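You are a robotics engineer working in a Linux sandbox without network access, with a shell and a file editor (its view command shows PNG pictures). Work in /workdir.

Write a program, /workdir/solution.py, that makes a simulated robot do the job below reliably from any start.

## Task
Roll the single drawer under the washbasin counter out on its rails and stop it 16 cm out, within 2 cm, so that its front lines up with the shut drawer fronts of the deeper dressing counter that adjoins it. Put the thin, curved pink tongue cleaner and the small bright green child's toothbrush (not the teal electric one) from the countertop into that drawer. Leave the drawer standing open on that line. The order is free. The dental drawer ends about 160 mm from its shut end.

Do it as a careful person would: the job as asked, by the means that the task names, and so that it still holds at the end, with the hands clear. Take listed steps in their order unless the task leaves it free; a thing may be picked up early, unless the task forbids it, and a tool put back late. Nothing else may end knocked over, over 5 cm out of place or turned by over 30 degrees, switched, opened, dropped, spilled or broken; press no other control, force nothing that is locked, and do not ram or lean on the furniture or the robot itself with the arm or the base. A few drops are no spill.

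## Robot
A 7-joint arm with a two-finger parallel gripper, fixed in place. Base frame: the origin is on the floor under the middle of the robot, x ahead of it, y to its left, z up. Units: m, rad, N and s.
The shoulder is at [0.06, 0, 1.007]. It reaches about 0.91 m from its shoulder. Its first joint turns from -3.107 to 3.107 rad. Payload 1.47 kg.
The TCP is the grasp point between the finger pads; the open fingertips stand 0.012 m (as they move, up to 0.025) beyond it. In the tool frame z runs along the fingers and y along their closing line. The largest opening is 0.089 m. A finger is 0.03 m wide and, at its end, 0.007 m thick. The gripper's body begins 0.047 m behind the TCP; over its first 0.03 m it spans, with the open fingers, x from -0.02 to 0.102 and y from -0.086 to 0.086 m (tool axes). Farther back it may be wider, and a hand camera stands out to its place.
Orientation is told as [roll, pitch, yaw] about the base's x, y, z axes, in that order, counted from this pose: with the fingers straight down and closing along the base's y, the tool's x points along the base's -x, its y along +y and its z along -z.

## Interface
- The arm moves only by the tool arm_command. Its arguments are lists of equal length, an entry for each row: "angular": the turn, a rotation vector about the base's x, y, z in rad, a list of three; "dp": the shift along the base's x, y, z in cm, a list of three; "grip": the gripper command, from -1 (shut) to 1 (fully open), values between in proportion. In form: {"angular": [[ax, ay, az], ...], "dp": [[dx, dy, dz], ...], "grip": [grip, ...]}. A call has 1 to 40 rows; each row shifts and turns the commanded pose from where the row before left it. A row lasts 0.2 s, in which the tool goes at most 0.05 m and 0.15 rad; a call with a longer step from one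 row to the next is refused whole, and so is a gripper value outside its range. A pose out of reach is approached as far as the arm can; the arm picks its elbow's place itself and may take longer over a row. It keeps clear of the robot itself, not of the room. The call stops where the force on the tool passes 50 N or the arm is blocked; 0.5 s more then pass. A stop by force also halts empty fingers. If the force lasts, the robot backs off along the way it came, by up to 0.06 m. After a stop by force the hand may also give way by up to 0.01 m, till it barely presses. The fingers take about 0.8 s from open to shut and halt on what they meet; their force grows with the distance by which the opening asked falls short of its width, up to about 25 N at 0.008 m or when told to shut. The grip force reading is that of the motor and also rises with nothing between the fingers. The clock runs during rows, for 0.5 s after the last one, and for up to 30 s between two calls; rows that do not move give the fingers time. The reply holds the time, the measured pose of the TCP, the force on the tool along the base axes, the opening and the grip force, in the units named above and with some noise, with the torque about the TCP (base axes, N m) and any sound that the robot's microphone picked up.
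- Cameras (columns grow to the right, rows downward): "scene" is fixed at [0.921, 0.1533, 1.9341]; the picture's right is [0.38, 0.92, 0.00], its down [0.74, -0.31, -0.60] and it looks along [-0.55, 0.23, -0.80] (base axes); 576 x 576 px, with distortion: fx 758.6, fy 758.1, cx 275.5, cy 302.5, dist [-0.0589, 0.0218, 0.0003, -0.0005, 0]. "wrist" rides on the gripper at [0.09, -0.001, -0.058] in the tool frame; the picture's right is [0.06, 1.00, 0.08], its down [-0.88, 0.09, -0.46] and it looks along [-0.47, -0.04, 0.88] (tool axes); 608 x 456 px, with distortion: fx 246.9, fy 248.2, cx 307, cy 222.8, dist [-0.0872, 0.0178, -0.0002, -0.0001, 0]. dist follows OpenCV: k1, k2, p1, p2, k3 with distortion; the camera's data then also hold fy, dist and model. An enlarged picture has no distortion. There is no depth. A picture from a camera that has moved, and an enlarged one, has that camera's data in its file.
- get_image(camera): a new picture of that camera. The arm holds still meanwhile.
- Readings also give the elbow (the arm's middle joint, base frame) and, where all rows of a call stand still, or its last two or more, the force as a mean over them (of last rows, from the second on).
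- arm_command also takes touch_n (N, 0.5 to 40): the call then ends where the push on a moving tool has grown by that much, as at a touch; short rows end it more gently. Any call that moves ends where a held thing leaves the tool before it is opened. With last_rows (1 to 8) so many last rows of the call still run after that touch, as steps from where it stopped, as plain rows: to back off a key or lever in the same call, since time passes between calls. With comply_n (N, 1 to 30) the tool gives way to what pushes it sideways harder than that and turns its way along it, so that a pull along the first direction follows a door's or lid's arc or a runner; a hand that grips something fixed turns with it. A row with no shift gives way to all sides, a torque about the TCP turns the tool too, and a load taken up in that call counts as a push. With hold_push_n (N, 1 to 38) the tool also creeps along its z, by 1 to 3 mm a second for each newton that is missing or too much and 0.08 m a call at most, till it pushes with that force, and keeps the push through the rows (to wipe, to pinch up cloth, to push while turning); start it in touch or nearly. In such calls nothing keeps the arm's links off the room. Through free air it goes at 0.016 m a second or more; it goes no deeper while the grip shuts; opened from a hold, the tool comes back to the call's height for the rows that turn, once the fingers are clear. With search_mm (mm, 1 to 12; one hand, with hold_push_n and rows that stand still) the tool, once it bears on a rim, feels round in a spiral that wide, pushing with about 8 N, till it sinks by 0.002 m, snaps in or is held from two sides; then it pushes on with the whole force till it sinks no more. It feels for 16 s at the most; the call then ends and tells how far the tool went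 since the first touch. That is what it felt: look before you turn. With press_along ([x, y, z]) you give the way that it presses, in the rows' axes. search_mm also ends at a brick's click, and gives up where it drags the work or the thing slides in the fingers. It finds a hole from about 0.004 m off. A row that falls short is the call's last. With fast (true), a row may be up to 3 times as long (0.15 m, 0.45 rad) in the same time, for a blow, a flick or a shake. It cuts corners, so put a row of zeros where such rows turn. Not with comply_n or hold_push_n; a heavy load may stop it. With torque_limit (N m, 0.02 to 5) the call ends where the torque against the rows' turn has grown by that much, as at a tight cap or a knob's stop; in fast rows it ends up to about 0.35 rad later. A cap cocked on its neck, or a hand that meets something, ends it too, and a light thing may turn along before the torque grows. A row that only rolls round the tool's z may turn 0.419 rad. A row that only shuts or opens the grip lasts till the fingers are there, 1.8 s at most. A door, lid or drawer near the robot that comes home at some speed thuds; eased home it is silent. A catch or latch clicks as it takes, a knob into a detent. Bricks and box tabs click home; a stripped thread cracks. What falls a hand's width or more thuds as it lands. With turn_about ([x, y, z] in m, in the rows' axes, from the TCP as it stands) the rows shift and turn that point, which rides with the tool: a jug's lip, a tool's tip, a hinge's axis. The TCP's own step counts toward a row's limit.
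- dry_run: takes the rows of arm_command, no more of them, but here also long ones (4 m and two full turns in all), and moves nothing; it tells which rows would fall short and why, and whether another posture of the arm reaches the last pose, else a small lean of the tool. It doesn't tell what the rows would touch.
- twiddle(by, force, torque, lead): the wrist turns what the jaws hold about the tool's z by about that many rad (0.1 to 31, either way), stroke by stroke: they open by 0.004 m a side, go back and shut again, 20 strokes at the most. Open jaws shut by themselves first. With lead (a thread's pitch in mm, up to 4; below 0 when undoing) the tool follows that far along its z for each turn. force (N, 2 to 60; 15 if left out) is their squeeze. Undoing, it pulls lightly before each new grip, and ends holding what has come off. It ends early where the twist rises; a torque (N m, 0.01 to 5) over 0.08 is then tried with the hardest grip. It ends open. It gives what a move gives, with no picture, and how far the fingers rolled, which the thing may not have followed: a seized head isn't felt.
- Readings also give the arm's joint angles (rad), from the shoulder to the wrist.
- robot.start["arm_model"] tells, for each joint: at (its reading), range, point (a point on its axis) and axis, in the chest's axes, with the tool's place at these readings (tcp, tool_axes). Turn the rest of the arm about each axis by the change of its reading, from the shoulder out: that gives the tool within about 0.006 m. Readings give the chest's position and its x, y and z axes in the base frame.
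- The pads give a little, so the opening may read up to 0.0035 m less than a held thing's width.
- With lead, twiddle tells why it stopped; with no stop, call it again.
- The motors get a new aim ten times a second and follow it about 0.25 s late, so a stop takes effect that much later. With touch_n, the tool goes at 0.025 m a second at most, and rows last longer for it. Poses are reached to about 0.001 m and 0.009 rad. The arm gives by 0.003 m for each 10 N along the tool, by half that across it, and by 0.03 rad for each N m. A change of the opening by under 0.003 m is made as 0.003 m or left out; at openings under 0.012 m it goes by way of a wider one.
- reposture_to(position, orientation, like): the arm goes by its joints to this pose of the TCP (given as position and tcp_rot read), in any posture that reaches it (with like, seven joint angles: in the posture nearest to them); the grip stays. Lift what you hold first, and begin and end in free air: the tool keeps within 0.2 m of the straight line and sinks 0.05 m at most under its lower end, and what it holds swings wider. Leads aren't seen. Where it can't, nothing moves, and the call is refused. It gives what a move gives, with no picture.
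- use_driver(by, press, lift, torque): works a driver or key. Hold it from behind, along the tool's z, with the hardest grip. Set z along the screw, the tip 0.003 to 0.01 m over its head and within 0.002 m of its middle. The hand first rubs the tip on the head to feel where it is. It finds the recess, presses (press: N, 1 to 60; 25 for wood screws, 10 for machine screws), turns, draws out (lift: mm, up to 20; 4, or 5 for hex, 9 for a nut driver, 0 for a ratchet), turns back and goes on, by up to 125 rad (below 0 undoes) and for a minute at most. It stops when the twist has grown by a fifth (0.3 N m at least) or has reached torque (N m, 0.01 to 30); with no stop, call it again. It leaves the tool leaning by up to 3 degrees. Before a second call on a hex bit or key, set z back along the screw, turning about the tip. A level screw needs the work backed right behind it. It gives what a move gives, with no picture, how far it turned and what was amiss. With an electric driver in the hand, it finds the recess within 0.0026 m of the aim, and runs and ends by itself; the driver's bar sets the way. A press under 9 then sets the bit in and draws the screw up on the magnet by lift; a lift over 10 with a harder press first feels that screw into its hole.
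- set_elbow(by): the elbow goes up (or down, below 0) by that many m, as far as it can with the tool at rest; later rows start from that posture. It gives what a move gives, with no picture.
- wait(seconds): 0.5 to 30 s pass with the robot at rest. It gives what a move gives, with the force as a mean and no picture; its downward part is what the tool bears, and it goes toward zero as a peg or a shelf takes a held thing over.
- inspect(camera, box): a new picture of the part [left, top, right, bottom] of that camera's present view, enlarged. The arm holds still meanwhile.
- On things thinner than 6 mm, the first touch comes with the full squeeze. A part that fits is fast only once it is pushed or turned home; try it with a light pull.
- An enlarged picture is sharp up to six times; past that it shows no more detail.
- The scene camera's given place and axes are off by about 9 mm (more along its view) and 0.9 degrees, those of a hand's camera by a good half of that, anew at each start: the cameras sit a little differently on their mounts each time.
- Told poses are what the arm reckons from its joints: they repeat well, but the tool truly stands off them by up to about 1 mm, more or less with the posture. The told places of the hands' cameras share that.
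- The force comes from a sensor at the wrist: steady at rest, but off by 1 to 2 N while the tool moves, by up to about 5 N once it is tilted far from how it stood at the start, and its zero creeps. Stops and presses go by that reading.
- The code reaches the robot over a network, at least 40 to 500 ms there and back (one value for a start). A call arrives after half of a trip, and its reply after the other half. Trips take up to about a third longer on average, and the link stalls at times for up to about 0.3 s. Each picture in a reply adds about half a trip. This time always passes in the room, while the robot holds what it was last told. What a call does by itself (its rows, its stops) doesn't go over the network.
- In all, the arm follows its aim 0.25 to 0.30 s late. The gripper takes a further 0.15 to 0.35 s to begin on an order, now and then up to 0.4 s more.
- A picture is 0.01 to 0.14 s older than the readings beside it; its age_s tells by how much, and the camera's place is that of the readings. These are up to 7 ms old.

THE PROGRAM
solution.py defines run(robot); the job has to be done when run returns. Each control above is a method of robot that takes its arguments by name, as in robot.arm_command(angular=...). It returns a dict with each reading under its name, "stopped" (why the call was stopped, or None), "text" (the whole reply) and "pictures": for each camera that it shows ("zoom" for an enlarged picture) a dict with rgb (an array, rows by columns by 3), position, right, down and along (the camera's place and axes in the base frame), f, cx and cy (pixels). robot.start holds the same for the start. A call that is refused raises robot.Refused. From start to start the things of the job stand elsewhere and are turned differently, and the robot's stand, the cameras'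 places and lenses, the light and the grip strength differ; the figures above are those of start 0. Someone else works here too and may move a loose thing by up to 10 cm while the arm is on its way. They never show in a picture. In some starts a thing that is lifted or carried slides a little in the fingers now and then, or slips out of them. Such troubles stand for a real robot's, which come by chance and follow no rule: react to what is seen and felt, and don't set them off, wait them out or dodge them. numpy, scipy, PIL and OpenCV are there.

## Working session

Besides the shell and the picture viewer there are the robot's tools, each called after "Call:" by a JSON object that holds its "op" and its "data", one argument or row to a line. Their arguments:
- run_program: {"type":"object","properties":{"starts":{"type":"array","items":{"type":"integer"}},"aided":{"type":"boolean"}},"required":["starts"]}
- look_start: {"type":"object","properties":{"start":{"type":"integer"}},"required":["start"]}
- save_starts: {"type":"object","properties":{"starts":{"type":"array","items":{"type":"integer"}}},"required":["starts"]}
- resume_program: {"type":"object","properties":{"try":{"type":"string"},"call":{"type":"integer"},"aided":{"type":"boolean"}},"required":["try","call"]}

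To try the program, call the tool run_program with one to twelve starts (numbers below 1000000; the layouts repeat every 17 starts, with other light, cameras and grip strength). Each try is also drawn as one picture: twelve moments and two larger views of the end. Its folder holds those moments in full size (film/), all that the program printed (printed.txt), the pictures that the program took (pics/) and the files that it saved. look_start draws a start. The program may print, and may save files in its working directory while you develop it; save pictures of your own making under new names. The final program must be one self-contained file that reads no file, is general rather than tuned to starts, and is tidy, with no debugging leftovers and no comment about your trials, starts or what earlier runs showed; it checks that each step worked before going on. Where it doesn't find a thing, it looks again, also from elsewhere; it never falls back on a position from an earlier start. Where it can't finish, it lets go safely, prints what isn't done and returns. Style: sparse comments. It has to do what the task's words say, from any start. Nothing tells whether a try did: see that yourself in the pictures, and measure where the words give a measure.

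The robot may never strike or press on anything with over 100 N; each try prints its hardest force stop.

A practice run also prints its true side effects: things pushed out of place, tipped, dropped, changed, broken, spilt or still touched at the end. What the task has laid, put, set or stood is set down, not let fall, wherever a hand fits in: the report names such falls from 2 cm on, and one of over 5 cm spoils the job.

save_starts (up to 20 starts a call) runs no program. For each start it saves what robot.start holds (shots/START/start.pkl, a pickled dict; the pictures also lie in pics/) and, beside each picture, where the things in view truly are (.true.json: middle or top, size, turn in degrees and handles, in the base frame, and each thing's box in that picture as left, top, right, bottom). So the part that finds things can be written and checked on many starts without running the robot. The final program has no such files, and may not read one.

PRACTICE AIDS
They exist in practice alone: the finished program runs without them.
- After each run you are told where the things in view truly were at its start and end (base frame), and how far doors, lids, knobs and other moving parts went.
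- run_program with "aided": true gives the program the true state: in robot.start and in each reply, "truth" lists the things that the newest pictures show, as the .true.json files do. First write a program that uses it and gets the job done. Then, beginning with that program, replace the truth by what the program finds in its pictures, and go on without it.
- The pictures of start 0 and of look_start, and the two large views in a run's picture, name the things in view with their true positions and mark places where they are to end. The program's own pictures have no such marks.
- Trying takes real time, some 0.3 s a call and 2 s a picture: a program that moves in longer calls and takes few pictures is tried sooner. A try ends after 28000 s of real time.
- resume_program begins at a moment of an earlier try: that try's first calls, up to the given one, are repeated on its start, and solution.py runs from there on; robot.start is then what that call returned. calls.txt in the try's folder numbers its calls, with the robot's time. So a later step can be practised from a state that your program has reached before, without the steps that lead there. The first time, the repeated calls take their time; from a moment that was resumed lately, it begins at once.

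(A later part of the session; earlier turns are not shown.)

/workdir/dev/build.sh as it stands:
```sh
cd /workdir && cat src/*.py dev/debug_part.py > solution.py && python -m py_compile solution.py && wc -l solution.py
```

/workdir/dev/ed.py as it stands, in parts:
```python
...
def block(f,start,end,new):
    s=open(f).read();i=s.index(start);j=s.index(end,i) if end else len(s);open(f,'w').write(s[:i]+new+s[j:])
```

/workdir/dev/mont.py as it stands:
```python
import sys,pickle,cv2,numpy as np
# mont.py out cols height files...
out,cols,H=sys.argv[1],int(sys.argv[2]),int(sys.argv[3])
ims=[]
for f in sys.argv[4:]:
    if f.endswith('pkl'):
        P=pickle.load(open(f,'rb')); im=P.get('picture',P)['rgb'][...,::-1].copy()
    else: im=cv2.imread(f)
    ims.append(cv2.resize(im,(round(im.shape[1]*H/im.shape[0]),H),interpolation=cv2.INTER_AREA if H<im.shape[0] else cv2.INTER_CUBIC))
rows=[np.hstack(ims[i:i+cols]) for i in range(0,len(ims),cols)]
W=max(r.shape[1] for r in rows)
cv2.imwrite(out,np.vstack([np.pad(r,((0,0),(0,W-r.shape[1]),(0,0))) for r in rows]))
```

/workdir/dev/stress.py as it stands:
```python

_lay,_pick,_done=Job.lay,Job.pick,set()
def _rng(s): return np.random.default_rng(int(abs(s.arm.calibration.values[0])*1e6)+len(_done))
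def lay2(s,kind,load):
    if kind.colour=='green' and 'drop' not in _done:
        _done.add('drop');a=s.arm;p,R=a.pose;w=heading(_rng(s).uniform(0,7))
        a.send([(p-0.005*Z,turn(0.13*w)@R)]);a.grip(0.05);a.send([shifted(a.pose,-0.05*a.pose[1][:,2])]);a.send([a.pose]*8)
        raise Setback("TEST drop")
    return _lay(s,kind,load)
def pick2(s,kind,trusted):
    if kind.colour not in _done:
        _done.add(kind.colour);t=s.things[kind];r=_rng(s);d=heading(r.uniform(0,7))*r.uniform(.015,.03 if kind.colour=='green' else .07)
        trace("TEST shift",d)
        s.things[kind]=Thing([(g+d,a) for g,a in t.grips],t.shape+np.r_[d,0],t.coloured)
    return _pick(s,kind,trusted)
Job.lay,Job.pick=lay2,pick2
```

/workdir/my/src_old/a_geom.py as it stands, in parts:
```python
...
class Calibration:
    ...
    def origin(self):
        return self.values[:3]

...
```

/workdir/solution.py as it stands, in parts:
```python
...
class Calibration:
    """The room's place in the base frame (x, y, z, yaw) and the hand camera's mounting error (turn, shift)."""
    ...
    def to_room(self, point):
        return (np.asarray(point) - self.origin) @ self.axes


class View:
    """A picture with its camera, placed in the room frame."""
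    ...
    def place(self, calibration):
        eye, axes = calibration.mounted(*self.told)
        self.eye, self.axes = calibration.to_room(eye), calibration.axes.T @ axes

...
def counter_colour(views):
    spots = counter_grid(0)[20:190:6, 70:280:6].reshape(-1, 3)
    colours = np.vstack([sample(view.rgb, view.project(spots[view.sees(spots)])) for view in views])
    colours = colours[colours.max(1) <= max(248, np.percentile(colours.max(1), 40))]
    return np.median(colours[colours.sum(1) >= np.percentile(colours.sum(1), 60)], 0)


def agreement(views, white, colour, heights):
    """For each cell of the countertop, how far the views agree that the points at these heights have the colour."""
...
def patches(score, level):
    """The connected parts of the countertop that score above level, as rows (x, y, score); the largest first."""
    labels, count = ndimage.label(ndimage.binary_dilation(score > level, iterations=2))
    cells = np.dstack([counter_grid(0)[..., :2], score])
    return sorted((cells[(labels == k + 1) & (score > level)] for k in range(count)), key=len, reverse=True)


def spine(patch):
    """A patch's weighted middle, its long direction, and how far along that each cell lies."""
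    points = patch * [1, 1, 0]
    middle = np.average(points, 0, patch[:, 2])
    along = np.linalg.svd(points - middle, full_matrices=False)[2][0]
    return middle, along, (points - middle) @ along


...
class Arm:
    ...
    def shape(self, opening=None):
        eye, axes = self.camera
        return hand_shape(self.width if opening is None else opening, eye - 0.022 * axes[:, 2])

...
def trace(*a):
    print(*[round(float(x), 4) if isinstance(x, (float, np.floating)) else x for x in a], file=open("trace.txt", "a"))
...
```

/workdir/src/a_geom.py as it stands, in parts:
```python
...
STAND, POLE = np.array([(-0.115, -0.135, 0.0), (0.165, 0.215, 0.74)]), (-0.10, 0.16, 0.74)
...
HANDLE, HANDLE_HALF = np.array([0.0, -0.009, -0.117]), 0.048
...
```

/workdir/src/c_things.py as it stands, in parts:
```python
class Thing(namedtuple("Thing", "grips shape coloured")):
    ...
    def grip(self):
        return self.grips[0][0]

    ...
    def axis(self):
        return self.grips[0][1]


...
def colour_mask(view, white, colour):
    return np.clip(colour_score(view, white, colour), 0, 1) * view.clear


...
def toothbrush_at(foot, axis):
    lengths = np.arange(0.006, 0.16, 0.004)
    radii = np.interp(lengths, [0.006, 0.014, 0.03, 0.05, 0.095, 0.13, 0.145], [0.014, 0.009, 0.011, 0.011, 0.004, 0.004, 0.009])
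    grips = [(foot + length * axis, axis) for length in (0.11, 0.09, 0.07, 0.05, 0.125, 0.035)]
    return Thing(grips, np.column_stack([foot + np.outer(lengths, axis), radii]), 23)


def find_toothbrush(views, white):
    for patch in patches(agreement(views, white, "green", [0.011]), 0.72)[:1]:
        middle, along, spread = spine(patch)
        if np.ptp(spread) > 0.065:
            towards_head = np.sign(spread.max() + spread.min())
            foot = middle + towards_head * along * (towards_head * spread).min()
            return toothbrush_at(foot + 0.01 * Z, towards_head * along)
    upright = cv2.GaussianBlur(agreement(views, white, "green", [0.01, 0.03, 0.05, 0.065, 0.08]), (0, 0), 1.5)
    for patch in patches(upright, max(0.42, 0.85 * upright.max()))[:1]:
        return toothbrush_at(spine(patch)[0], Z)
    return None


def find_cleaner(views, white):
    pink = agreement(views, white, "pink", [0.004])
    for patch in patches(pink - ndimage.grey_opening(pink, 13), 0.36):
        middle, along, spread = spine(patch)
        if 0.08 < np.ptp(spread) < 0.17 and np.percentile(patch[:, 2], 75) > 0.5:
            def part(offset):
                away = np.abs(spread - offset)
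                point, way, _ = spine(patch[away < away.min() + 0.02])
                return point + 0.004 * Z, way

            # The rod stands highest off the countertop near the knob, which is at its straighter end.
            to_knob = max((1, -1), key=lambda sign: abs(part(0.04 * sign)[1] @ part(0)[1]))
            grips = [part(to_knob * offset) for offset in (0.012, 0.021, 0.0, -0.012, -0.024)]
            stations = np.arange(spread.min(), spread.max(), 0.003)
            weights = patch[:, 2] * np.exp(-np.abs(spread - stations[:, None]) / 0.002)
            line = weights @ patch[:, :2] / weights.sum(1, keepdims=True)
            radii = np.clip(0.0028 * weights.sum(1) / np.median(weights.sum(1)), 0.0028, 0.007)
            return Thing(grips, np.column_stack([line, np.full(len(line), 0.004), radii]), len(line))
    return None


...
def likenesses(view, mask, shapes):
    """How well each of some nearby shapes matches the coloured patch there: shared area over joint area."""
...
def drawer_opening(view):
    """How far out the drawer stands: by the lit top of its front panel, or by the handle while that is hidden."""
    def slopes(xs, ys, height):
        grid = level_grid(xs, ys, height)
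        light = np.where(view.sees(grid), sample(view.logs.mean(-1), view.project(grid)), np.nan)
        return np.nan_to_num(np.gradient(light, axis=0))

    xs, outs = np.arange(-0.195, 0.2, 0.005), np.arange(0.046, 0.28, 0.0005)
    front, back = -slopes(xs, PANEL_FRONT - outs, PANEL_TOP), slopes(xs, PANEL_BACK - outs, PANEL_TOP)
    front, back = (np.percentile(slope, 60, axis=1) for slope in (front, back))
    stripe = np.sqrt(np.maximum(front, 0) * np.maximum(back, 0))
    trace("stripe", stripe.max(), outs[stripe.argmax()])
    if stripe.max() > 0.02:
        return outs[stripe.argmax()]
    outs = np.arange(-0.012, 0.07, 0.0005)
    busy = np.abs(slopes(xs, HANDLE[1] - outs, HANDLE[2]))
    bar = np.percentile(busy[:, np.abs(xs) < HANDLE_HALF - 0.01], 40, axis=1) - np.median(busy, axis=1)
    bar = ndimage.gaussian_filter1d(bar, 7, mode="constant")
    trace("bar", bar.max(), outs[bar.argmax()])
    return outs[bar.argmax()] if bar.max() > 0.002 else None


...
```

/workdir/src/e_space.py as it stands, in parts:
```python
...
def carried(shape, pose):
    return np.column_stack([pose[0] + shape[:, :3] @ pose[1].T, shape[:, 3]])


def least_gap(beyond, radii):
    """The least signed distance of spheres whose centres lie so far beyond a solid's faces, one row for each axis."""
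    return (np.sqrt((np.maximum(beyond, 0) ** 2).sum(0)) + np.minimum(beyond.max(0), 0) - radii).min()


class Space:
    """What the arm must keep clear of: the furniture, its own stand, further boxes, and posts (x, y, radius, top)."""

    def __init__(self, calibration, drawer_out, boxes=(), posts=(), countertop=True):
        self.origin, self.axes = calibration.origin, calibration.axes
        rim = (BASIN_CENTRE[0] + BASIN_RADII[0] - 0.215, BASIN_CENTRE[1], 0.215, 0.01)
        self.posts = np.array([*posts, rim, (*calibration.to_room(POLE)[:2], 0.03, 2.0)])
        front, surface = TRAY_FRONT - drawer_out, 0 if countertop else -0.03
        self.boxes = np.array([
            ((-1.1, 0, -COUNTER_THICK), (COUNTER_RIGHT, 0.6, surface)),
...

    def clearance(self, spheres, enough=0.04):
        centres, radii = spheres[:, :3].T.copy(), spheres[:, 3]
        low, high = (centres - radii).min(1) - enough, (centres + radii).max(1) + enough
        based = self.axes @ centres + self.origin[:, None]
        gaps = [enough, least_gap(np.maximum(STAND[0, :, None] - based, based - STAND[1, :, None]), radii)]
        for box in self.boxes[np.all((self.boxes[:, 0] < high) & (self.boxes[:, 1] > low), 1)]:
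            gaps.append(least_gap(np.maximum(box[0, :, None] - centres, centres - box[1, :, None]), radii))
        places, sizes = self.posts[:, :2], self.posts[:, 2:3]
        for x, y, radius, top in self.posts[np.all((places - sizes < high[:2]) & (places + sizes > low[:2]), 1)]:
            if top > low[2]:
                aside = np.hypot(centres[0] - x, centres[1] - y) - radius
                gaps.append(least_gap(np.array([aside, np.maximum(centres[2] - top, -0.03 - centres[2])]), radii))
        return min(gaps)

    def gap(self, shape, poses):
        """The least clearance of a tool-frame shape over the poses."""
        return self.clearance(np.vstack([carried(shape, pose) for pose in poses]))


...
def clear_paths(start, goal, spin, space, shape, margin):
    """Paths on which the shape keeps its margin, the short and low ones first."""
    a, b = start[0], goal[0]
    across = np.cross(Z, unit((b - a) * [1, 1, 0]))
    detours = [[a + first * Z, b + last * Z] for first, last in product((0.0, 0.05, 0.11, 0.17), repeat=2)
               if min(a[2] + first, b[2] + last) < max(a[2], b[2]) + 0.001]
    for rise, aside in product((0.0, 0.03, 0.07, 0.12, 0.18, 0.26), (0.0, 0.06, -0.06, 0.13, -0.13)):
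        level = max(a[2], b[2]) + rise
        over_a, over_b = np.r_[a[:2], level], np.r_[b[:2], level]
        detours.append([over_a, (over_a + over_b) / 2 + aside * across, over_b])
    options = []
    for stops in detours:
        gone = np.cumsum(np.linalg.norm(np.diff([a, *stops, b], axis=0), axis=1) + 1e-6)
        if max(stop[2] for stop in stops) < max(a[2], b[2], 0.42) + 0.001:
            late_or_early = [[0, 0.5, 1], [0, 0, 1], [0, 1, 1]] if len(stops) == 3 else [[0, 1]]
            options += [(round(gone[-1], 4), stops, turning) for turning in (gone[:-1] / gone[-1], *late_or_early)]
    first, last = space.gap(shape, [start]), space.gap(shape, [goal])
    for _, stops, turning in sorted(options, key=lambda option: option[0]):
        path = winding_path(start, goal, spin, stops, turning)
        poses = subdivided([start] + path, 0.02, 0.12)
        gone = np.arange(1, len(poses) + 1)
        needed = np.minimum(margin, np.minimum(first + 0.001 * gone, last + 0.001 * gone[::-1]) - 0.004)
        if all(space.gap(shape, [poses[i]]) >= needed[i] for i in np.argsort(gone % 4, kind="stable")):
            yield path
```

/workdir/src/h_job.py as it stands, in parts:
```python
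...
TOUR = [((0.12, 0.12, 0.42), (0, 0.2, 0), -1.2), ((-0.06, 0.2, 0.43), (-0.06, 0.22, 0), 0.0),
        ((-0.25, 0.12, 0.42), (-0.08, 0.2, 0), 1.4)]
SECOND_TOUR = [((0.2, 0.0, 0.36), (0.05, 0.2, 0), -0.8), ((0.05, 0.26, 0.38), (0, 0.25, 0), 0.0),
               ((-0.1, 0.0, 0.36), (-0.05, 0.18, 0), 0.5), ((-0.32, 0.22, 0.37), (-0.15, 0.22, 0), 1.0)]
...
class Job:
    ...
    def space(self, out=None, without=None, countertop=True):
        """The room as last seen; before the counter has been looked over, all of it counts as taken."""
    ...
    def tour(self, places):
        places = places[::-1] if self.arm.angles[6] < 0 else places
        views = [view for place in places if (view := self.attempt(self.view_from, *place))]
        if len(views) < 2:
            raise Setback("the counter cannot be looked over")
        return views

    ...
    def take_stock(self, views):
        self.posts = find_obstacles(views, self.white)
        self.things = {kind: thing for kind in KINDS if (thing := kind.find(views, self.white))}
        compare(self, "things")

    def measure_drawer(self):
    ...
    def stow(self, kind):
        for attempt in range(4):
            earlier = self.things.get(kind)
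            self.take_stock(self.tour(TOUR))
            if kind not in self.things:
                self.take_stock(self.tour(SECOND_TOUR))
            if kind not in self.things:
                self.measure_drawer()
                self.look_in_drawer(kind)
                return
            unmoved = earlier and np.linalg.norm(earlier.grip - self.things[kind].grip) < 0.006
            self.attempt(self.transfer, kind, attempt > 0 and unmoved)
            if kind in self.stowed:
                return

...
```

View /workdir/my/a.png

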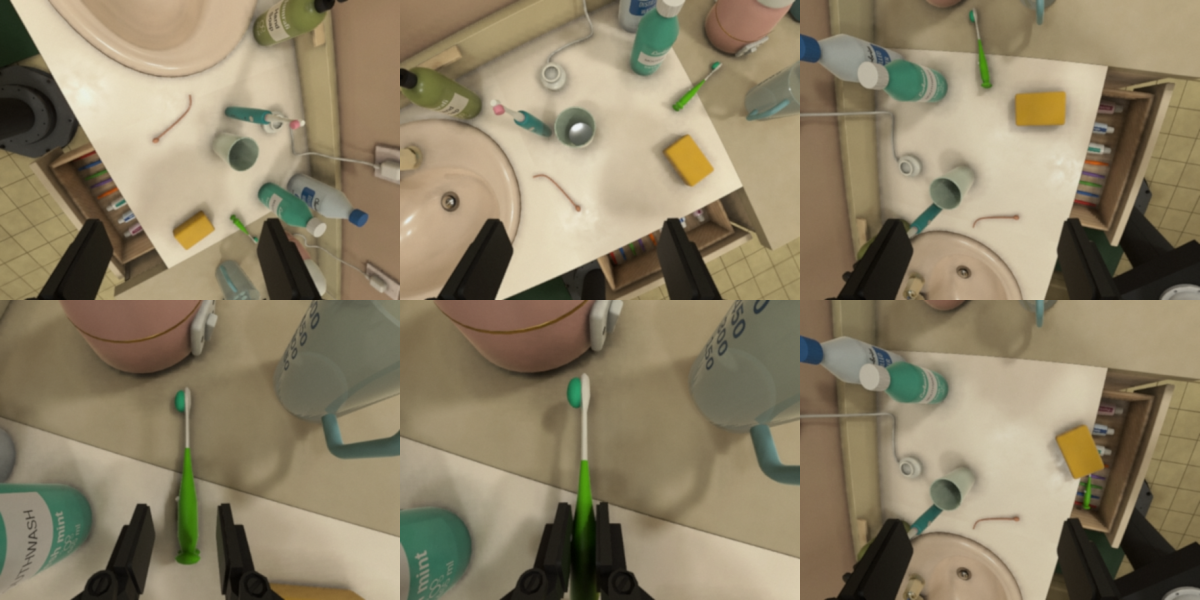

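```bash
cd /workdir && cat dev/ed.py && python - <<'EOF'
import sys; sys.path.insert(0,'dev')
def sub(f,a,b):
    s=open(f).read(); assert s.count(a)==1,(f,a,s.count(a)); open(f,'w').write(s.replace(a,b))
f='src/e_space.py'
s=open(f).read()
i=s.index("    def clearance(self, spheres"); j=s.index("    def gap(self")
s=s[:i]+'''    def clearances(self, spheres, enough=0.04):
        """The distance of the spheres from each box, each post and the stand, up to enough."""
        centres, radii = spheres[:, :3].T.copy(), spheres[:, 3]
        low, high = (centres - radii).min(1) - enough, (centres + radii).max(1) + enough
        to_boxes, to_posts = np.full(len(self.boxes), enough), np.full(len(self.posts), enough)
        for i in np.flatnonzero(np.all((self.boxes[:, 0] < high) & (self.boxes[:, 1] > low), 1)):
            to_boxes[i] = box_gap(self.boxes[i], centres, radii)
        places, sizes, tops = self.posts[:, :2], self.posts[:, 2:3], self.posts[:, 3]
        for i in np.flatnonzero(np.all((places - sizes < high[:2]) & (places + sizes > low[:2]), 1) & (tops > low[2])):
            aside = np.hypot(*(centres[:2] - places[i, :, None])) - sizes[i]
            to_posts[i] = least_gap(np.array([aside, np.maximum(centres[2] - tops[i], -0.03 - centres[2])]), radii)
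        to_stand = box_gap(STAND, self.axes @ centres + self.origin[:, None], radii)
        return np.minimum(np.concatenate([to_boxes, to_posts, [to_stand]]), enough)

    def clearance(self, spheres, enough=0.04):
        return self.clearances(spheres, enough).min()

'''+s[j:]
open(f,'w').write(s)
sub(f,'''class Space:
''','''def box_gap(box, centres, radii):
    return least_gap(np.maximum(box[0, :, None] - centres, centres - box[1, :, None]), radii)


class Space:
''')
sub(f,'''    first, last = space.gap(shape, [start]), space.gap(shape, [goal])
''','''    # Near a tight end the margin is eased, but it stays positive towards whatever that end is clear of.
    ends = [space.clearances(carried(shape, pose)) for pose in (start, goal)]
    first, last = (np.minimum(gaps, max(gaps.min(), 0.008)) for gaps in ends)
''')
sub(f,'''        needed = np.minimum(margin, np.minimum(first + 0.001 * gone, last + 0.001 * gone[::-1]) - 0.004)
        if all(space.gap(shape, [poses[i]]) >= needed[i] for i in np.argsort(gone % 4, kind="stable")):
''','''        gain = 0.001 * gone[:, None] - 0.004
        needed = np.minimum(margin, np.minimum(first + gain, last + gain[::-1]))
        if all(np.all(space.clearances(carried(shape, poses[i])) >= needed[i]) for i in np.argsort(gone % 4, kind="stable")):
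''')
f='src/c_things.py'
sub(f,'''    outs = np.arange(-0.012, 0.07, 0.0005)
''','''    outs = np.arange(-0.012, 0.052, 0.0005)
''')
sub(f,'''    bar = np.percentile(busy[:, np.abs(xs) < HANDLE_HALF - 0.01], 40, axis=1) - np.median(busy, axis=1)
''','''    beside = np.maximum(*(np.median(busy[:, np.abs(xs - x) < 0.03], axis=1) for x in (-0.095, 0.095)))
    bar = np.percentile(busy[:, np.abs(xs) < HANDLE_HALF - 0.01], 40, axis=1) - beside
''')
sub(f,"bar.max() > 0.002 else","bar.max() > 0.0013 else")
EOF
bash dev/build.sh; cat dev/m.sh; time bash dev/m.sh 2>&1 | cut -c1-160
```

```text
def sub(f,a,b):
    s=open(f).read();assert s.count(a)==1,(f,a,s.count(a));open(f,'w').write(s.replace(a,b))
def block(f,start,end,new):
    s=open(f).read();i=s.index(start);j=s.index(end,i) if end else len(s);open(f,'w').write(s[:i]+new+s[j:])
1409 solution.py
export OMP_NUM_THREADS=1; cd /workdir; S=$1
(python dev/mock.py $(for i in 0 2 4 6 8 10 12 14 16; do echo $i$S; done) > /tmp/m1 2>&1 & python dev/mock.py $(for i in 1 3 5 7 9 11 13 15; do echo $i$S; done) > /tmp/m2 2>&1; wait); cat /tmp/m1 /tmp/m2 | sort -n
0 ok  vvvvvHvvvvPLx-11 vvvvPLx9 vFv 6s
1 ok  vvvvvH1.7 v0.8 vvvPL0.9 x-11 vvvvPLx9 vFv 10s
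2 ok  vvvvvHvvvvPLx-11 vvvvPLx5 vFv 6s
3 ok  vvvvvHvvvvPLx-11 vvvvPLx9 vFv 6s
4 ok  vvvvvHvvvvPLx-11 vvvvPLx9 vFv 7s
5 ok  vvvvvH2.0 vFvvvvPLx-11 vvvvPLx9 vFv 10s
6 ok  vvvvvHvvvvPLx-11 vvvvPLx9 vFv 6s
7 ok  vvvvvHvvvvPLx-11 vvvvPLx9 vFv 6s
8 ok  vvvvvHvvvvPLx-11 vvvvPLx9 vFv 6s
9 ok  vvvvvHvvvvPLx-11 vvvvPLx9 vFv 6s
10 ok  vvvvvHvvvvPLx-11 vvvvPLx9 vFv 6s
11 ok  vvvvvH0.7 vvvvPLx-11 vvvvPLx9 vFv 7s
12 ok  vvvvvHvvvvPLx-11 vvvvPLx9 vFv 6s
13 ok  vvvvv REPO H1.5 vFvvvvPLx-11 vvvvPLx9 vFv 9s
14 ok  vvvvvHvvvvPLx-11 vvvvPLx9 vFv 7s
15 ok  vvvvvHvvvvPLx-11 vvvvPLx9 vFv 7s
16 ok  vvvv1.1 vH1.1 vFvvvvPL1.1 x-11 vvvvPLx9 vFv 8s
real	1m2.257s
user	1m59.818s
sys	0m0.264s
```

```bash
cd /workdir && grep -n "things\|true \[\|SETBACK\|aim" runs/021_start39/trace.txt | cut -c1-130 | head -24; grep -n -B1 "^aim" runs/021_start39/trace.txt | grep picture
```

```text
22:things [('child', array([-0.032,  0.345,  0.11 ]), array([0., 0., 1.])), ('tongu', array([-0.166,  0.163,  0.004]), array([-0.2
23:  true [('child', array([-0.031,  0.347,  0.082])), ('tongu', array([-0.184,  0.178,  0.006])), ('rinsi', array([-0.064,  0.257
86:things [('child', array([-0.033,  0.345,  0.11 ]), array([0., 0., 1.])), ('tongu', array([-0.166,  0.164,  0.004]), array([-0.2
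87:  true [('child', array([-0.032,  0.347,  0.083])), ('tongu', array([-0.184,  0.177,  0.007])), ('rinsi', array([-0.064,  0.257
94:aim 0.8161 0.8161 -0.01 0.008
95:SETBACK the child's toothbrush is no longer where it was seen
111:things [('child', array([-0.033,  0.344,  0.11 ]), array([0., 0., 1.])), ('tongu', array([-0.166,  0.164,  0.004]), array([-0.
112:  true [('child', array([-0.032,  0.347,  0.083])), ('tongu', array([-0.184,  0.177,  0.007])), ('rinsi', array([-0.064,  0.25
118:aim 0.7797 0.7797 -0.003 -0.008
127:SETBACK TEST drop
143:things [('child', array([-0.094,  0.336,  0.11 ]), array([0., 0., 1.])), ('tongu', array([-0.166,  0.164,  0.004]), array([-0.
144:  true [('child', array([-0.138,  0.385,  0.008])), ('tongu', array([-0.184,  0.177,  0.007])), ('rinsi', array([-0.064,  0.25
155:aim 0.34 0.34 -0.011 0.0
156:SETBACK the child's toothbrush is no longer where it was seen
174:things [('child', array([-0.094,  0.336,  0.11 ]), array([0., 0., 1.])), ('tongu', array([-0.166,  0.165,  0.004]), array([-0.
175:  true [('child', array([-0.138,  0.385,  0.008])), ('tongu', array([-0.184,  0.177,  0.007])), ('rinsi', array([-0.064,  0.25
186:aim 0.3392 0.3392 -0.011 0.0
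187:SETBACK the child's toothbrush is no longer where it was seen
205:things [('child', array([-0.094,  0.336,  0.11 ]), array([0., 0., 1.])), ('tongu', array([-0.166,  0.164,  0.004]), array([-0.
206:  true [('child', array([-0.138,  0.385,  0.008])), ('tongu', array([-0.184,  0.177,  0.007])), ('rinsi', array([-0.064,  0.25
213:aim 0.0459 0.0286 0.012 0.016
214:SETBACK the tongue cleaner is no longer where it was seen
230:things [('child', array([-0.094,  0.336,  0.11 ]), array([0., 0., 1.])), ('tongu', array([-0.166,  0.164,  0.004]), array([-0.
231:  true [('child', array([-0.138,  0.385,  0.008])), ('tongu', array([-0.184,  0.177,  0.007])), ('rinsi', array([-0.064,  0.25
93-picture 12
117-picture 17
154-picture 23
185-picture 28
212-picture 33
236-picture 38
286-picture 47
313-picture 52
340-picture 57
371-picture 62
```

```bash
cd /workdir && python dev/mont.py my/a.png 2 380 runs/021_start39/v{20,21,22,23}.pkl; python - <<'EOF'
import pickle,numpy as np,sys,os
sys.path.insert(0,'/workdir');os.chdir('/tmp')
import solution as S, cv2
def V(r,k):
    P=pickle.load(open(f'/workdir/runs/{r}/v{k:02d}.pkl','rb')); v=S.View(P['picture'],S.Calibration(P['cal'])); v.clear=P['clear'].astype(np.float32); return v
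vs=[V('021_start39',k) for k in (20,21,22)]
w=S.counter_colour(vs)
a=S.agreement(vs,w,'green',[0.011])
for lv in (0.72,0.6,0.5):
    print(lv,[(len(p),S.spine(p)[0].round(3),round(np.ptp(S.spine(p)[2]),3)) for p in S.patches(a,lv)[:3]])
u=cv2.GaussianBlur(S.agreement(vs,w,"green",[0.01,0.03,0.05,0.065,0.08]),(0,0),1.5);print(u.max())
import glob
for r in sorted(glob.glob('/workdir/runs/02*')):
    r=os.path.basename(r)
    vs=[V(r,k) for k in (2,3,4)]
    P=pickle.load(open(f'/workdir/runs/{r}/v06.pkl','rb'))
    for v in vs: v.place(S.Calibration(P['cal']))
    w=S.counter_colour(vs);a=S.agreement(vs,w,'green',[0.011])
    u=cv2.GaussianBlur(S.agreement(vs,w,"green",[0.01,0.03,0.05,0.065,0.08]),(0,0),1.5)
    print(r,round(u.max(),2),[[round(np.ptp(S.spine(p)[2]),3) for p in S.patches(a,lv)[:2]] for lv in (0.72,0.6)])
EOF
```

```text
0.72 [(192, array([-0.092,  0.343,  0.   ]), 0.037), (43, array([-0.14 ,  0.384,  0.   ]), 0.021)]
0.6 [(404, array([-0.105,  0.353,  0.   ]), 0.096)]
0.5 [(437, array([-0.105,  0.353,  0.   ]), 0.097)]
0.7375899
020_start103 0.93 [[0.029], [0.058]]
020_start106 0.88 [[0.029], [0.031]]
020_start109 0.95 [[0.027], [0.045]]
020_start110 0.91 [[0.032], [0.035]]
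020_start111 0.94 [[0.03], [0.032]]
020_start113 0.89 [[0.027], [0.066]]
020_start115 0.89 [[0.026], [0.06]]
020_start118 0.81 [[], [0.055]]
021_start36 0.91 [[0.031], [0.054]]
021_start37 0.9 [[0.03], [0.068]]
021_start39 0.93 [[0.025], [0.037]]
021_start40 0.92 [[0.029], [0.034]]
021_start41 0.91 [[0.027], [0.039]]
021_start44 0.79 [[0.028], [0.03]]
```

View /workdir/my/a.png

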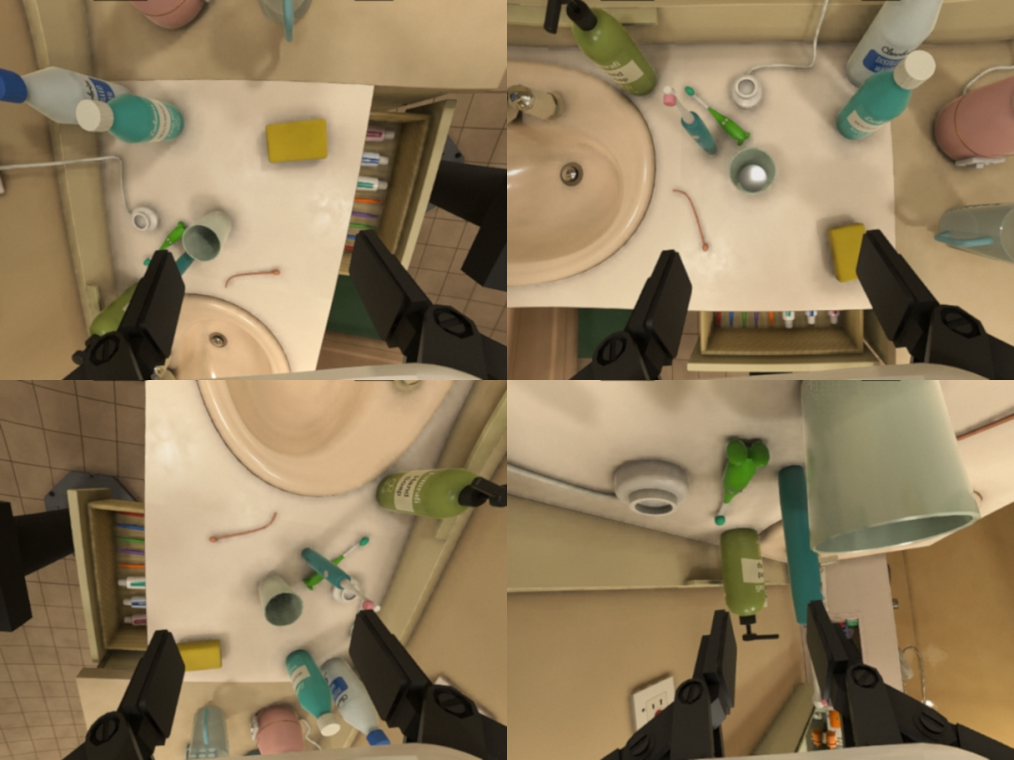

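```bash
cd /workdir && python - <<'EOF'
import sys; sys.path.insert(0,'dev')
from ed import *
block('src/c_things.py','def find_toothbrush','def find_cleaner','''def find_toothbrush(views, white):
    """The toothbrush lying or standing, whichever matches the views better."""
    upright = cv2.GaussianBlur(agreement(views, white, "green", [0.01, 0.03, 0.05, 0.065, 0.08]), (0, 0), 1.5)
    guesses = [toothbrush_at(spine(patch)[0], Z) for patch in patches(upright, max(0.42, 0.85 * upright.max()))[:1]]
    for patch in patches(agreement(views, white, "green", [0.011]), 0.6)[:1]:
        middle, along, spread = spine(patch)
        if np.ptp(spread) > 0.065:
            guesses += [toothbrush_at(middle + way * along * (way * spread).min() + 0.01 * Z, way * along) for way in (1, -1)]
    if not guesses:
        return None
    shapes = [guess.shape[:guess.coloured] for guess in guesses]
    fits = sum(likenesses(view, colour_mask(view, white, "green"), shapes) for view in views)
    trace("brush fits", fits / len(views))
    return guesses[fits.argmax()]


''')
EOF
bash dev/build.sh; cat > dev/t_brush.py <<'EOF'
import pickle,numpy as np,sys,os,glob
sys.path.insert(0,'/workdir');os.chdir('/tmp')
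import solution as S, cv2
fits=[]
S.trace=lambda *a: fits.append(a[1]) if a[0]=='brush fits' else None
def V(r,k):
    P=pickle.load(open(f'{r}/v{k:02d}.pkl','rb')); v=S.View(P['picture'],S.Calibration(P['cal'])); v.clear=P['clear'].astype(np.float32); return v,P
for r in sorted(sum((glob.glob('/workdir/runs/'+a) for a in sys.argv[1:]),[])):
    L=open(r+'/trace.txt').read().split('\n');pics=[];n=0;last=None
    for l in L:
        if l.startswith('picture '): pics.append(int(l.split()[1]))
        if l.startswith('things'):
            n+=1
            if n==1: continue
            vs=[V(r,k) for k in pics[-3:]];P=vs[-1][1];vs=[v for v,_ in vs];w=S.counter_colour(vs)
            fits.clear();t=S.find_toothbrush(vs,w)
            tr=S.Calibration(P['cal']).to_room(P['truth']['child toothbrush']['centre']).round(3) if P['truth'] else None
            key=None if t is None else tuple(t.grip.round(2))
            if key!=last: print(r[14:],n,None if t is None else (t.shape[19,:3].round(3),t.axis.round(2)),'true',tr,[f.round(2) for f in fits])
            last=key
EOF
python dev/t_brush.py '020_*' '021_*' '015_*' | sed 's/array//g' | grep -v "None true"
```

```text
1412 solution.py
015_start18 2 (([0.053, 0.319, 0.082]), ([0., 0., 1.])) true [0.054 0.32  0.082] [([0.65])]
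015_start20 2 (([0.113, 0.28 , 0.082]), ([0., 0., 1.])) true [0.114 0.281 0.081] [([0.59])]
015_start22 2 (([-0.033,  0.344,  0.082]), ([0., 0., 1.])) true [-0.034  0.347  0.08 ] [([0.6])]
015_start24 2 (([0.024, 0.295, 0.082]), ([0., 0., 1.])) true [0.024 0.295 0.083] [([0.66])]
015_start28 2 (([0.165, 0.19 , 0.082]), ([0., 0., 1.])) true [0.164 0.191 0.082] [([0.65])]
015_start29 2 (([-0.102,  0.334,  0.082]), ([0., 0., 1.])) true [-0.102  0.336  0.083] [([0.74])]
015_start31 2 (([0.046, 0.218, 0.082]), ([0., 0., 1.])) true [0.047 0.219 0.083] [([0.53])]
015_start32 2 (([-0.001,  0.168,  0.082]), ([0., 0., 1.])) true [0.002 0.168 0.083] [([0.52])]
015_start34 2 (([-0.079,  0.192,  0.082]), ([0., 0., 1.])) true [-0.083  0.188  0.082] [([0.49])]
015_start35 2 (([0.053, 0.319, 0.082]), ([0., 0., 1.])) true [0.053 0.32  0.082] [([0.69])]
020_start103 2 (([0.052, 0.319, 0.082]), ([0., 0., 1.])) true None [([0.69])]
020_start106 2 (([-0.048,  0.111,  0.082]), ([0., 0., 1.])) true None [([0.62])]
020_start109 2 (([0.026, 0.295, 0.082]), ([0., 0., 1.])) true None [([0.59])]
020_start110 2 (([0.003, 0.11 , 0.082]), ([0., 0., 1.])) true None [([0.59])]
020_start111 2 (([0.042, 0.028, 0.082]), ([0., 0., 1.])) true None [([0.67])]
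020_start113 2 (([0.165, 0.19 , 0.082]), ([0., 0., 1.])) true None [([0.65, 0.39, 0.38])]
020_start115 2 (([0.187, 0.134, 0.082]), ([0., 0., 1.])) true None [([0.68])]
020_start118 2 (([0.085, 0.299, 0.082]), ([0., 0., 1.])) true None [([0.49])]
021_start36 2 (([0.113, 0.222, 0.082]), ([0., 0., 1.])) true [0.115 0.224 0.082] [([0.59])]
021_start36 4 (([0.221, 0.257, 0.01 ]), ([0.95, 0.3 , 0.  ])) true [0.224 0.259 0.01 ] [([0.42, 0.62, 0.56])]
021_start37 2 (([0.113, 0.28 , 0.082]), ([0., 0., 1.])) true [0.114 0.283 0.082] [([0.58])]
021_start37 4 (([0.138, 0.284, 0.082]), ([0., 0., 1.])) true [0.139 0.287 0.082] [([0.59, 0.39, 0.36])]
021_start39 2 (([-0.033,  0.345,  0.082]), ([0., 0., 1.])) true [-0.032  0.347  0.083] [([0.6])]
021_start39 4 (([-0.139,  0.384,  0.01 ]), ([-0.75,  0.66, -0.  ])) true [-0.138  0.385  0.008] [([0.43, 0.65, 0.5 ])]
021_start40 2 (([-0.048,  0.04 ,  0.082]), ([0., 0., 1.])) true [-0.048  0.04   0.082] [([0.62])]
021_start40 4 (([-0.057,  0.022,  0.082]), ([0., 0., 1.])) true [-0.057  0.022  0.082] [([0.64])]
021_start41 2 (([0.024, 0.295, 0.082]), ([0., 0., 1.])) true [0.025 0.295 0.083] [([0.63])]
021_start41 4 (([-0.032,  0.383,  0.01 ]), ([-0.63,  0.77, -0.  ])) true [-0.036  0.379  0.027] [([0.31, 0.58, 0.55])]
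021_start41 10 (([-0.032,  0.383,  0.01 ]), ([-0.63,  0.78, -0.  ])) true [-0.036  0.379  0.027] [([0.31, 0.57, 0.54])]
021_start41 11 (([-0.032,  0.383,  0.01 ]), ([-0.63,  0.77, -0.  ])) true [-0.036  0.379  0.027] [([0.3 , 0.58, 0.55])]
021_start44 2 (([0.116, 0.037, 0.082]), ([0., 0., 1.])) true [0.118 0.038 0.084] [([0.47])]
021_start44 4 (([0.125, 0.017, 0.082]), ([0., 0., 1.])) true [0.128 0.017 0.084] [([0.54])]
```

```bash
cd /workdir && python - <<'EOF'
import sys; sys.path.insert(0,'dev')
from ed import *
sub('src/h_job.py','''            self.take_stock(self.tour(TOUR))
            if kind not in self.things:
                self.take_stock(self.tour(SECOND_TOUR))
            if kind not in self.things:
                self.measure_drawer()
''','''            for places in (TOUR, SECOND_TOUR) if attempt < 2 else (SECOND_TOUR, TOUR):
                self.take_stock(self.tour(places))
                if kind in self.things:
                    break
            else:
                self.measure_drawer()
''')
EOF
bash dev/build.sh; cp solution.py my/last_good.py; cat dev/stress.py >> solution.py; python -c "import solution"
```

```text
1413 solution.py
```

Call:
{"op": "run_program", "data": {
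  "starts": [36,39,46,48],
  "aided": true
}}

```text
start 36: the program ran to its end; ended at 327 s after 166 calls; force stops 0; side effects: none; picture: runs/022_start36/film.png
truly, at the start (base frame, m): dental drawer middle [0.729, 0.112, 0.652], slid to 0.0 (shut 0.0, open 0.374); tongue cleaner middle [0.594, 0.238, 0.797], turned 163.0 degrees; child toothbrush middle [0.822, 0.041, 0.874], turned 174.0 degrees
truly, at the end (base frame, m): dental drawer middle [0.605, 0.008, 0.652], slid to 0.1617 (shut 0.0, open 0.374); tongue cleaner middle [0.677, -0.078, 0.627], turned -164.0 degrees; child toothbrush middle [0.506, 0.027, 0.643], turned -50.0 degrees; sponge middle [0.74, -0.029, 0.807]; toothbrush middle [0.532, 0.019, 0.631], turned -52.0 degrees; toothbrush middle [0.554, -0.007, 0.631], turned -48.0 degrees; toothbrush middle [0.511, 0.044, 0.631], turned -52.0 degrees; toothpaste tube middle [0.583, -0.042, 0.637], turned -48.0 degrees; rinsing cup middle [0.738, 0.219, 0.842], turned -9.0 degrees; toothbrush middle [0.489, 0.07, 0.631], turned -52.0 degrees; toothbrush middle [0.467, 0.096, 0.631], turned -51.0 degrees; whitening paste tube middle [0.62, -0.089, 0.637], turned -49.0 degrees; toothbrush head middle [0.726, 0.299, 0.975], turned -50.0 degrees; denture cream tube middle [0.644, -0.147, 0.636], turned -49.0 degrees; electric toothbrush middle [0.726, 0.299, 0.864], turned -50.0 degrees; measuring jug middle [0.903, -0.165, 0.851], turned 140.0 degrees
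truly, parts that move: dental drawer slides from 0 (shut) to 374 (open) mm: 0 at the start, 0 to 176.2 on the way, 161.7 at the end; teal toothbrush button slides from 0 (shut) to 2 (open) mm: -0 at the start, -0 to -0 on the way, -0 at the end; green hand soap pump slides from 0 (shut) to 13 (open) mm: -0 at the start, -0 to -0 on the way, -0 at the end; outlet test button slides from 0 (shut) to 2 (open) mm: -0 at the start, -0 to -0 on the way, -0 at the end; outlet reset button slides from 0 (shut) to 2 (open) mm: -0 at the start, -0 to -0 on the way, -0 at the end; narrow cupboard door turns from 0 (shut) to 105 (open) degrees: 0 at the start, 0 to 0 on the way, 0 at the end; facial steamer switch turns from -11 (shut) to 11 (open) degrees: -11 at the start, -11 to -11 on the way, -11 at the end; basin cold tap turns from 0 (shut) to 120 (open) degrees: 0 at the start, 0 to 0 on the way, 0 at the end
Setback: the child's toothbrush is no longer where it was seen.
Setback: TEST drop.
Setback: the tongue cleaner is no longer where it was seen.
Done: both things lie in the drawer, 16.2 cm out.

start 39: the program ran to its end; ended at 305 s after 185 calls; force stops 0; side effects: none; picture: runs/022_start39/film.png
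truly, at the start (base frame, m): dental drawer middle [0.032, -0.654, 0.665], slid to 0.0 (shut 0.0, open 0.374); tongue cleaner middle [0.214, -0.623, 0.811], turned 36.0 degrees; child toothbrush middle [0.072, -0.801, 0.887], turned -86.0 degrees; sponge middle [-0.087, -0.579, 0.821]; measuring jug middle [-0.294, -0.626, 0.865], turned 13.0 degrees; rinsing cup middle [0.099, -0.709, 0.852], turned 160.0 degrees
truly, at the end (base frame, m): dental drawer middle [0.023, -0.494, 0.665], slid to 0.1603 (shut 0.0, open 0.374); tongue cleaner middle [-0.075, -0.448, 0.644], turned -30.0 degrees; child toothbrush middle [0.091, -0.418, 0.662], turned 2.0 degrees; sponge middle [-0.087, -0.579, 0.821]; toothpaste tube middle [-0.002, -0.447, 0.65], turned -175.0 degrees; whitening paste tube middle [-0.063, -0.451, 0.65], turned -176.0 degrees; toothbrush middle [0.043, -0.444, 0.644], turned -175.0 degrees; denture cream tube middle [-0.124, -0.432, 0.65], turned -176.0 degrees; toothbrush middle [0.077, -0.443, 0.644], turned -179.0 degrees; rinsing cup middle [0.099, -0.709, 0.852], turned 160.0 degrees; toothbrush middle [0.109, -0.441, 0.644], turned -179.0 degrees; toothbrush middle [0.143, -0.439, 0.644], turned -179.0 degrees; measuring jug middle [-0.294, -0.626, 0.865], turned 13.0 degrees; toothbrush middle [0.177, -0.437, 0.644], turned -179.0 degrees; toothbrush head middle [0.183, -0.765, 0.989], turned -177.0 degrees; electric toothbrush middle [0.183, -0.765, 0.877], turned -177.0 degrees
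truly, parts that move: dental drawer slides from 0 (shut) to 374 (open) mm: 0 at the start, 0 to 174.1 on the way, 160.3 at the end; teal toothbrush button slides from 0 (shut) to 2 (open) mm: -0 at the start, -0 to -0 on the way, -0 at the end; green hand soap pump slides from 0 (shut) to 13 (open) mm: -0 at the start, -0 to -0 on the way, -0 at the end; narrow cupboard door turns from 0 (shut) to 105 (open) degrees: 0 at the start, 0 to 0 on the way, 0 at the end; cotton drawer slides from 0 (shut) to 425 (open) mm: 0 at the start, 0 to 0 on the way, 0 at the end; outlet reset button slides from 0 (shut) to 2 (open) mm: -0 at the start, -0 to -0 on the way, -0 at the end; outlet test button slides from 0 (shut) to 2 (open) mm: -0 at the start, -0 to -0 on the way, -0 at the end; facial steamer switch turns from -11 (shut) to 11 (open) degrees: -11 at the start, -11 to -11 on the way, -11 at the end
Setback: the child's toothbrush is no longer where it was seen.
Setback: TEST drop.
Setback: the tongue cleaner is no longer where it was seen.
Done: both things lie in the drawer, 16.1 cm out.

start 46: the program ran to its end; ended at 304 s after 164 calls; force stops 0; side effects: none; picture: runs/022_start46/film.png
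truly, at the start (base frame, m): dental drawer middle [0.485, 0.578, 0.656], slid to 0.0 (shut 0.0, open 0.374); tongue cleaner middle [0.3, 0.575, 0.802], turned -153.0 degrees; child toothbrush middle [0.397, 0.724, 0.878], turned -169.0 degrees; toothbrush head middle [0.306, 0.741, 0.98], turned 11.0 degrees; teal toothbrush button middle [0.309, 0.728, 0.911], slid to -0.0 (shut 0.0, open 0.002); basin cold tap middle [0.033, 0.826, 0.843], turned to 0.0 degrees (shut 0.0, open 120.0)
truly, at the end (base frame, m): dental drawer middle [0.469, 0.419, 0.656], slid to 0.1597 (shut 0.0, open 0.374); tongue cleaner middle [0.556, 0.366, 0.634], turned 130.0 degrees; dental drawer inside top [0.475, 0.479, 0.626], turned -6.0 degrees; child toothbrush middle [0.384, 0.363, 0.645], turned 82.0 degrees; sponge middle [0.591, 0.485, 0.812]; rinsing cup middle [0.448, 0.604, 0.846], turned -42.0 degrees; toothbrush middle [0.407, 0.375, 0.635], turned -8.0 degrees; toothpaste tube middle [0.487, 0.369, 0.642], turned -4.0 degrees; toothbrush middle [0.442, 0.373, 0.635], turned -4.0 degrees; toothbrush middle [0.376, 0.38, 0.635], turned -7.0 degrees; toothbrush middle [0.342, 0.383, 0.635], turned -8.0 degrees; toothbrush middle [0.308, 0.384, 0.635], turned -7.0 degrees; whitening paste tube middle [0.545, 0.361, 0.641], turned -6.0 degrees; dental floss box middle [0.406, 0.495, 0.646], turned -3.0 degrees; dental floss box middle [0.479, 0.488, 0.646], turned -2.0 degrees; dental floss box middle [0.334, 0.503, 0.646], turned -10.0 degrees
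truly, parts that move: dental drawer slides from 0 (shut) to 374 (open) mm: 0 at the start, 0 to 174.3 on the way, 159.7 at the end; teal toothbrush button slides from 0 (shut) to 2 (open) mm: -0 at the start, -0 to -0 on the way, -0 at the end; basin cold tap turns from 0 (shut) to 120 (open) degrees: 0 at the start, 0 to 0 on the way, 0 at the end; green hand soap pump slides from 0 (shut) to 13 (open) mm: -0 at the start, -0 to -0 on the way, -0 at the end; outlet test button slides from 0 (shut) to 2 (open) mm: -0 at the start, -0 to -0 on the way, -0 at the end; outlet reset button slides from 0 (shut) to 2 (open) mm: -0 at the start, -0 to -0 on the way, -0 at the end; narrow cupboard door turns from 0 (shut) to 105 (open) degrees: 0 at the start, 0 to 0 on the way, 0 at the end; facial steamer switch turns from -11 (shut) to 11 (open) degrees: -11 at the start, -11 to -11 on the way, -11 at the end
Setback: the child's toothbrush is no longer where it was seen.
Setback: TEST drop.
Setback: the tongue cleaner is no longer where it was seen.
Done: both things lie in the drawer, 16.1 cm out.

start 48: the program ran to its end; ended at 347 s after 172 calls; force stops 0; side effects: none; picture: runs/022_start48/film.png
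truly, at the start (base frame, m): dental drawer middle [0.42, 0.597, 0.66], slid to 0.0 (shut 0.0, open 0.374); tongue cleaner middle [0.237, 0.582, 0.805], turned -149.0 degrees; child toothbrush middle [0.468, 0.617, 0.882], turned 16.0 degrees; rinsing cup middle [0.356, 0.608, 0.848], turned 40.0 degrees; toothbrush head middle [0.279, 0.72, 0.983], turned -2.0 degrees; teal toothbrush button middle [0.279, 0.707, 0.915], slid to -0.0 (shut 0.0, open 0.002); electric toothbrush middle [0.279, 0.72, 0.872], turned -2.0 degrees; sponge middle [0.533, 0.512, 0.815]
truly, at the end (base frame, m): dental drawer middle [0.415, 0.436, 0.66], slid to 0.1611 (shut 0.0, open 0.374); tongue cleaner middle [0.507, 0.384, 0.637], turned 136.0 degrees; child toothbrush middle [0.332, 0.375, 0.647], turned -94.0 degrees; sponge middle [0.533, 0.512, 0.815]; rinsing cup middle [0.356, 0.608, 0.848], turned 40.0 degrees; toothpaste tube middle [0.437, 0.387, 0.645], turned 0.0 degrees; toothbrush middle [0.392, 0.389, 0.639], turned 0.0 degrees; toothbrush middle [0.358, 0.39, 0.639], turned -4.0 degrees; toothbrush middle [0.325, 0.391, 0.639], turned -4.0 degrees; toothbrush middle [0.291, 0.392, 0.639], turned -4.0 degrees; whitening paste tube middle [0.496, 0.383, 0.644], turned -2.0 degrees; toothbrush middle [0.258, 0.393, 0.639], turned -4.0 degrees; denture cream tube middle [0.556, 0.36, 0.644], turned -1.0 degrees; teal toothbrush button middle [0.279, 0.707, 0.915], slid to -0.0 (shut 0.0, open 0.002); toothbrush head middle [0.279, 0.72, 0.983], turned -2.0 degrees; electric toothbrush middle [0.279, 0.72, 0.872], turned -2.0 degrees
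truly, parts that move: dental drawer slides from 0 (shut) to 374 (open) mm: 0 at the start, 0 to 176 on the way, 161.1 at the end; teal toothbrush button slides from 0 (shut) to 2 (open) mm: -0 at the start, -0 to -0 on the way, -0 at the end; green hand soap pump slides from 0 (shut) to 13 (open) mm: -0 at the start, -0 to -0 on the way, -0 at the end; outlet test button slides from 0 (shut) to 2 (open) mm: -0 at the start, -0 to -0 on the way, -0 at the end; outlet reset button slides from 0 (shut) to 2 (open) mm: -0 at the start, -0 to -0 on the way, -0 at the end; facial steamer switch turns from -11 (shut) to 11 (open) degrees: -11 at the start, -11 to -11 on the way, -11 at the end; narrow cupboard door turns from 0 (shut) to 105 (open) degrees: 0 at the start, 0 to 0 on the way, 0 at the end; basin cold tap turns from 0 (shut) to 120 (open) degrees: 0 at the start, 0 to 0 on the way, 0 at the end
Setback: the child's toothbrush is no longer where it was seen.
Setback: TEST drop.
Setback: the tongue cleaner is no longer where it was seen.
Done: both things lie in the drawer, 16.2 cm out.
```

```bash
cd /workdir && bash dev/build.sh; printf '\nTOUR, SECOND_TOUR = SECOND_TOUR, TOUR\n' >> solution.py; python -c "import solution"
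```

```text
1413 solution.py
```

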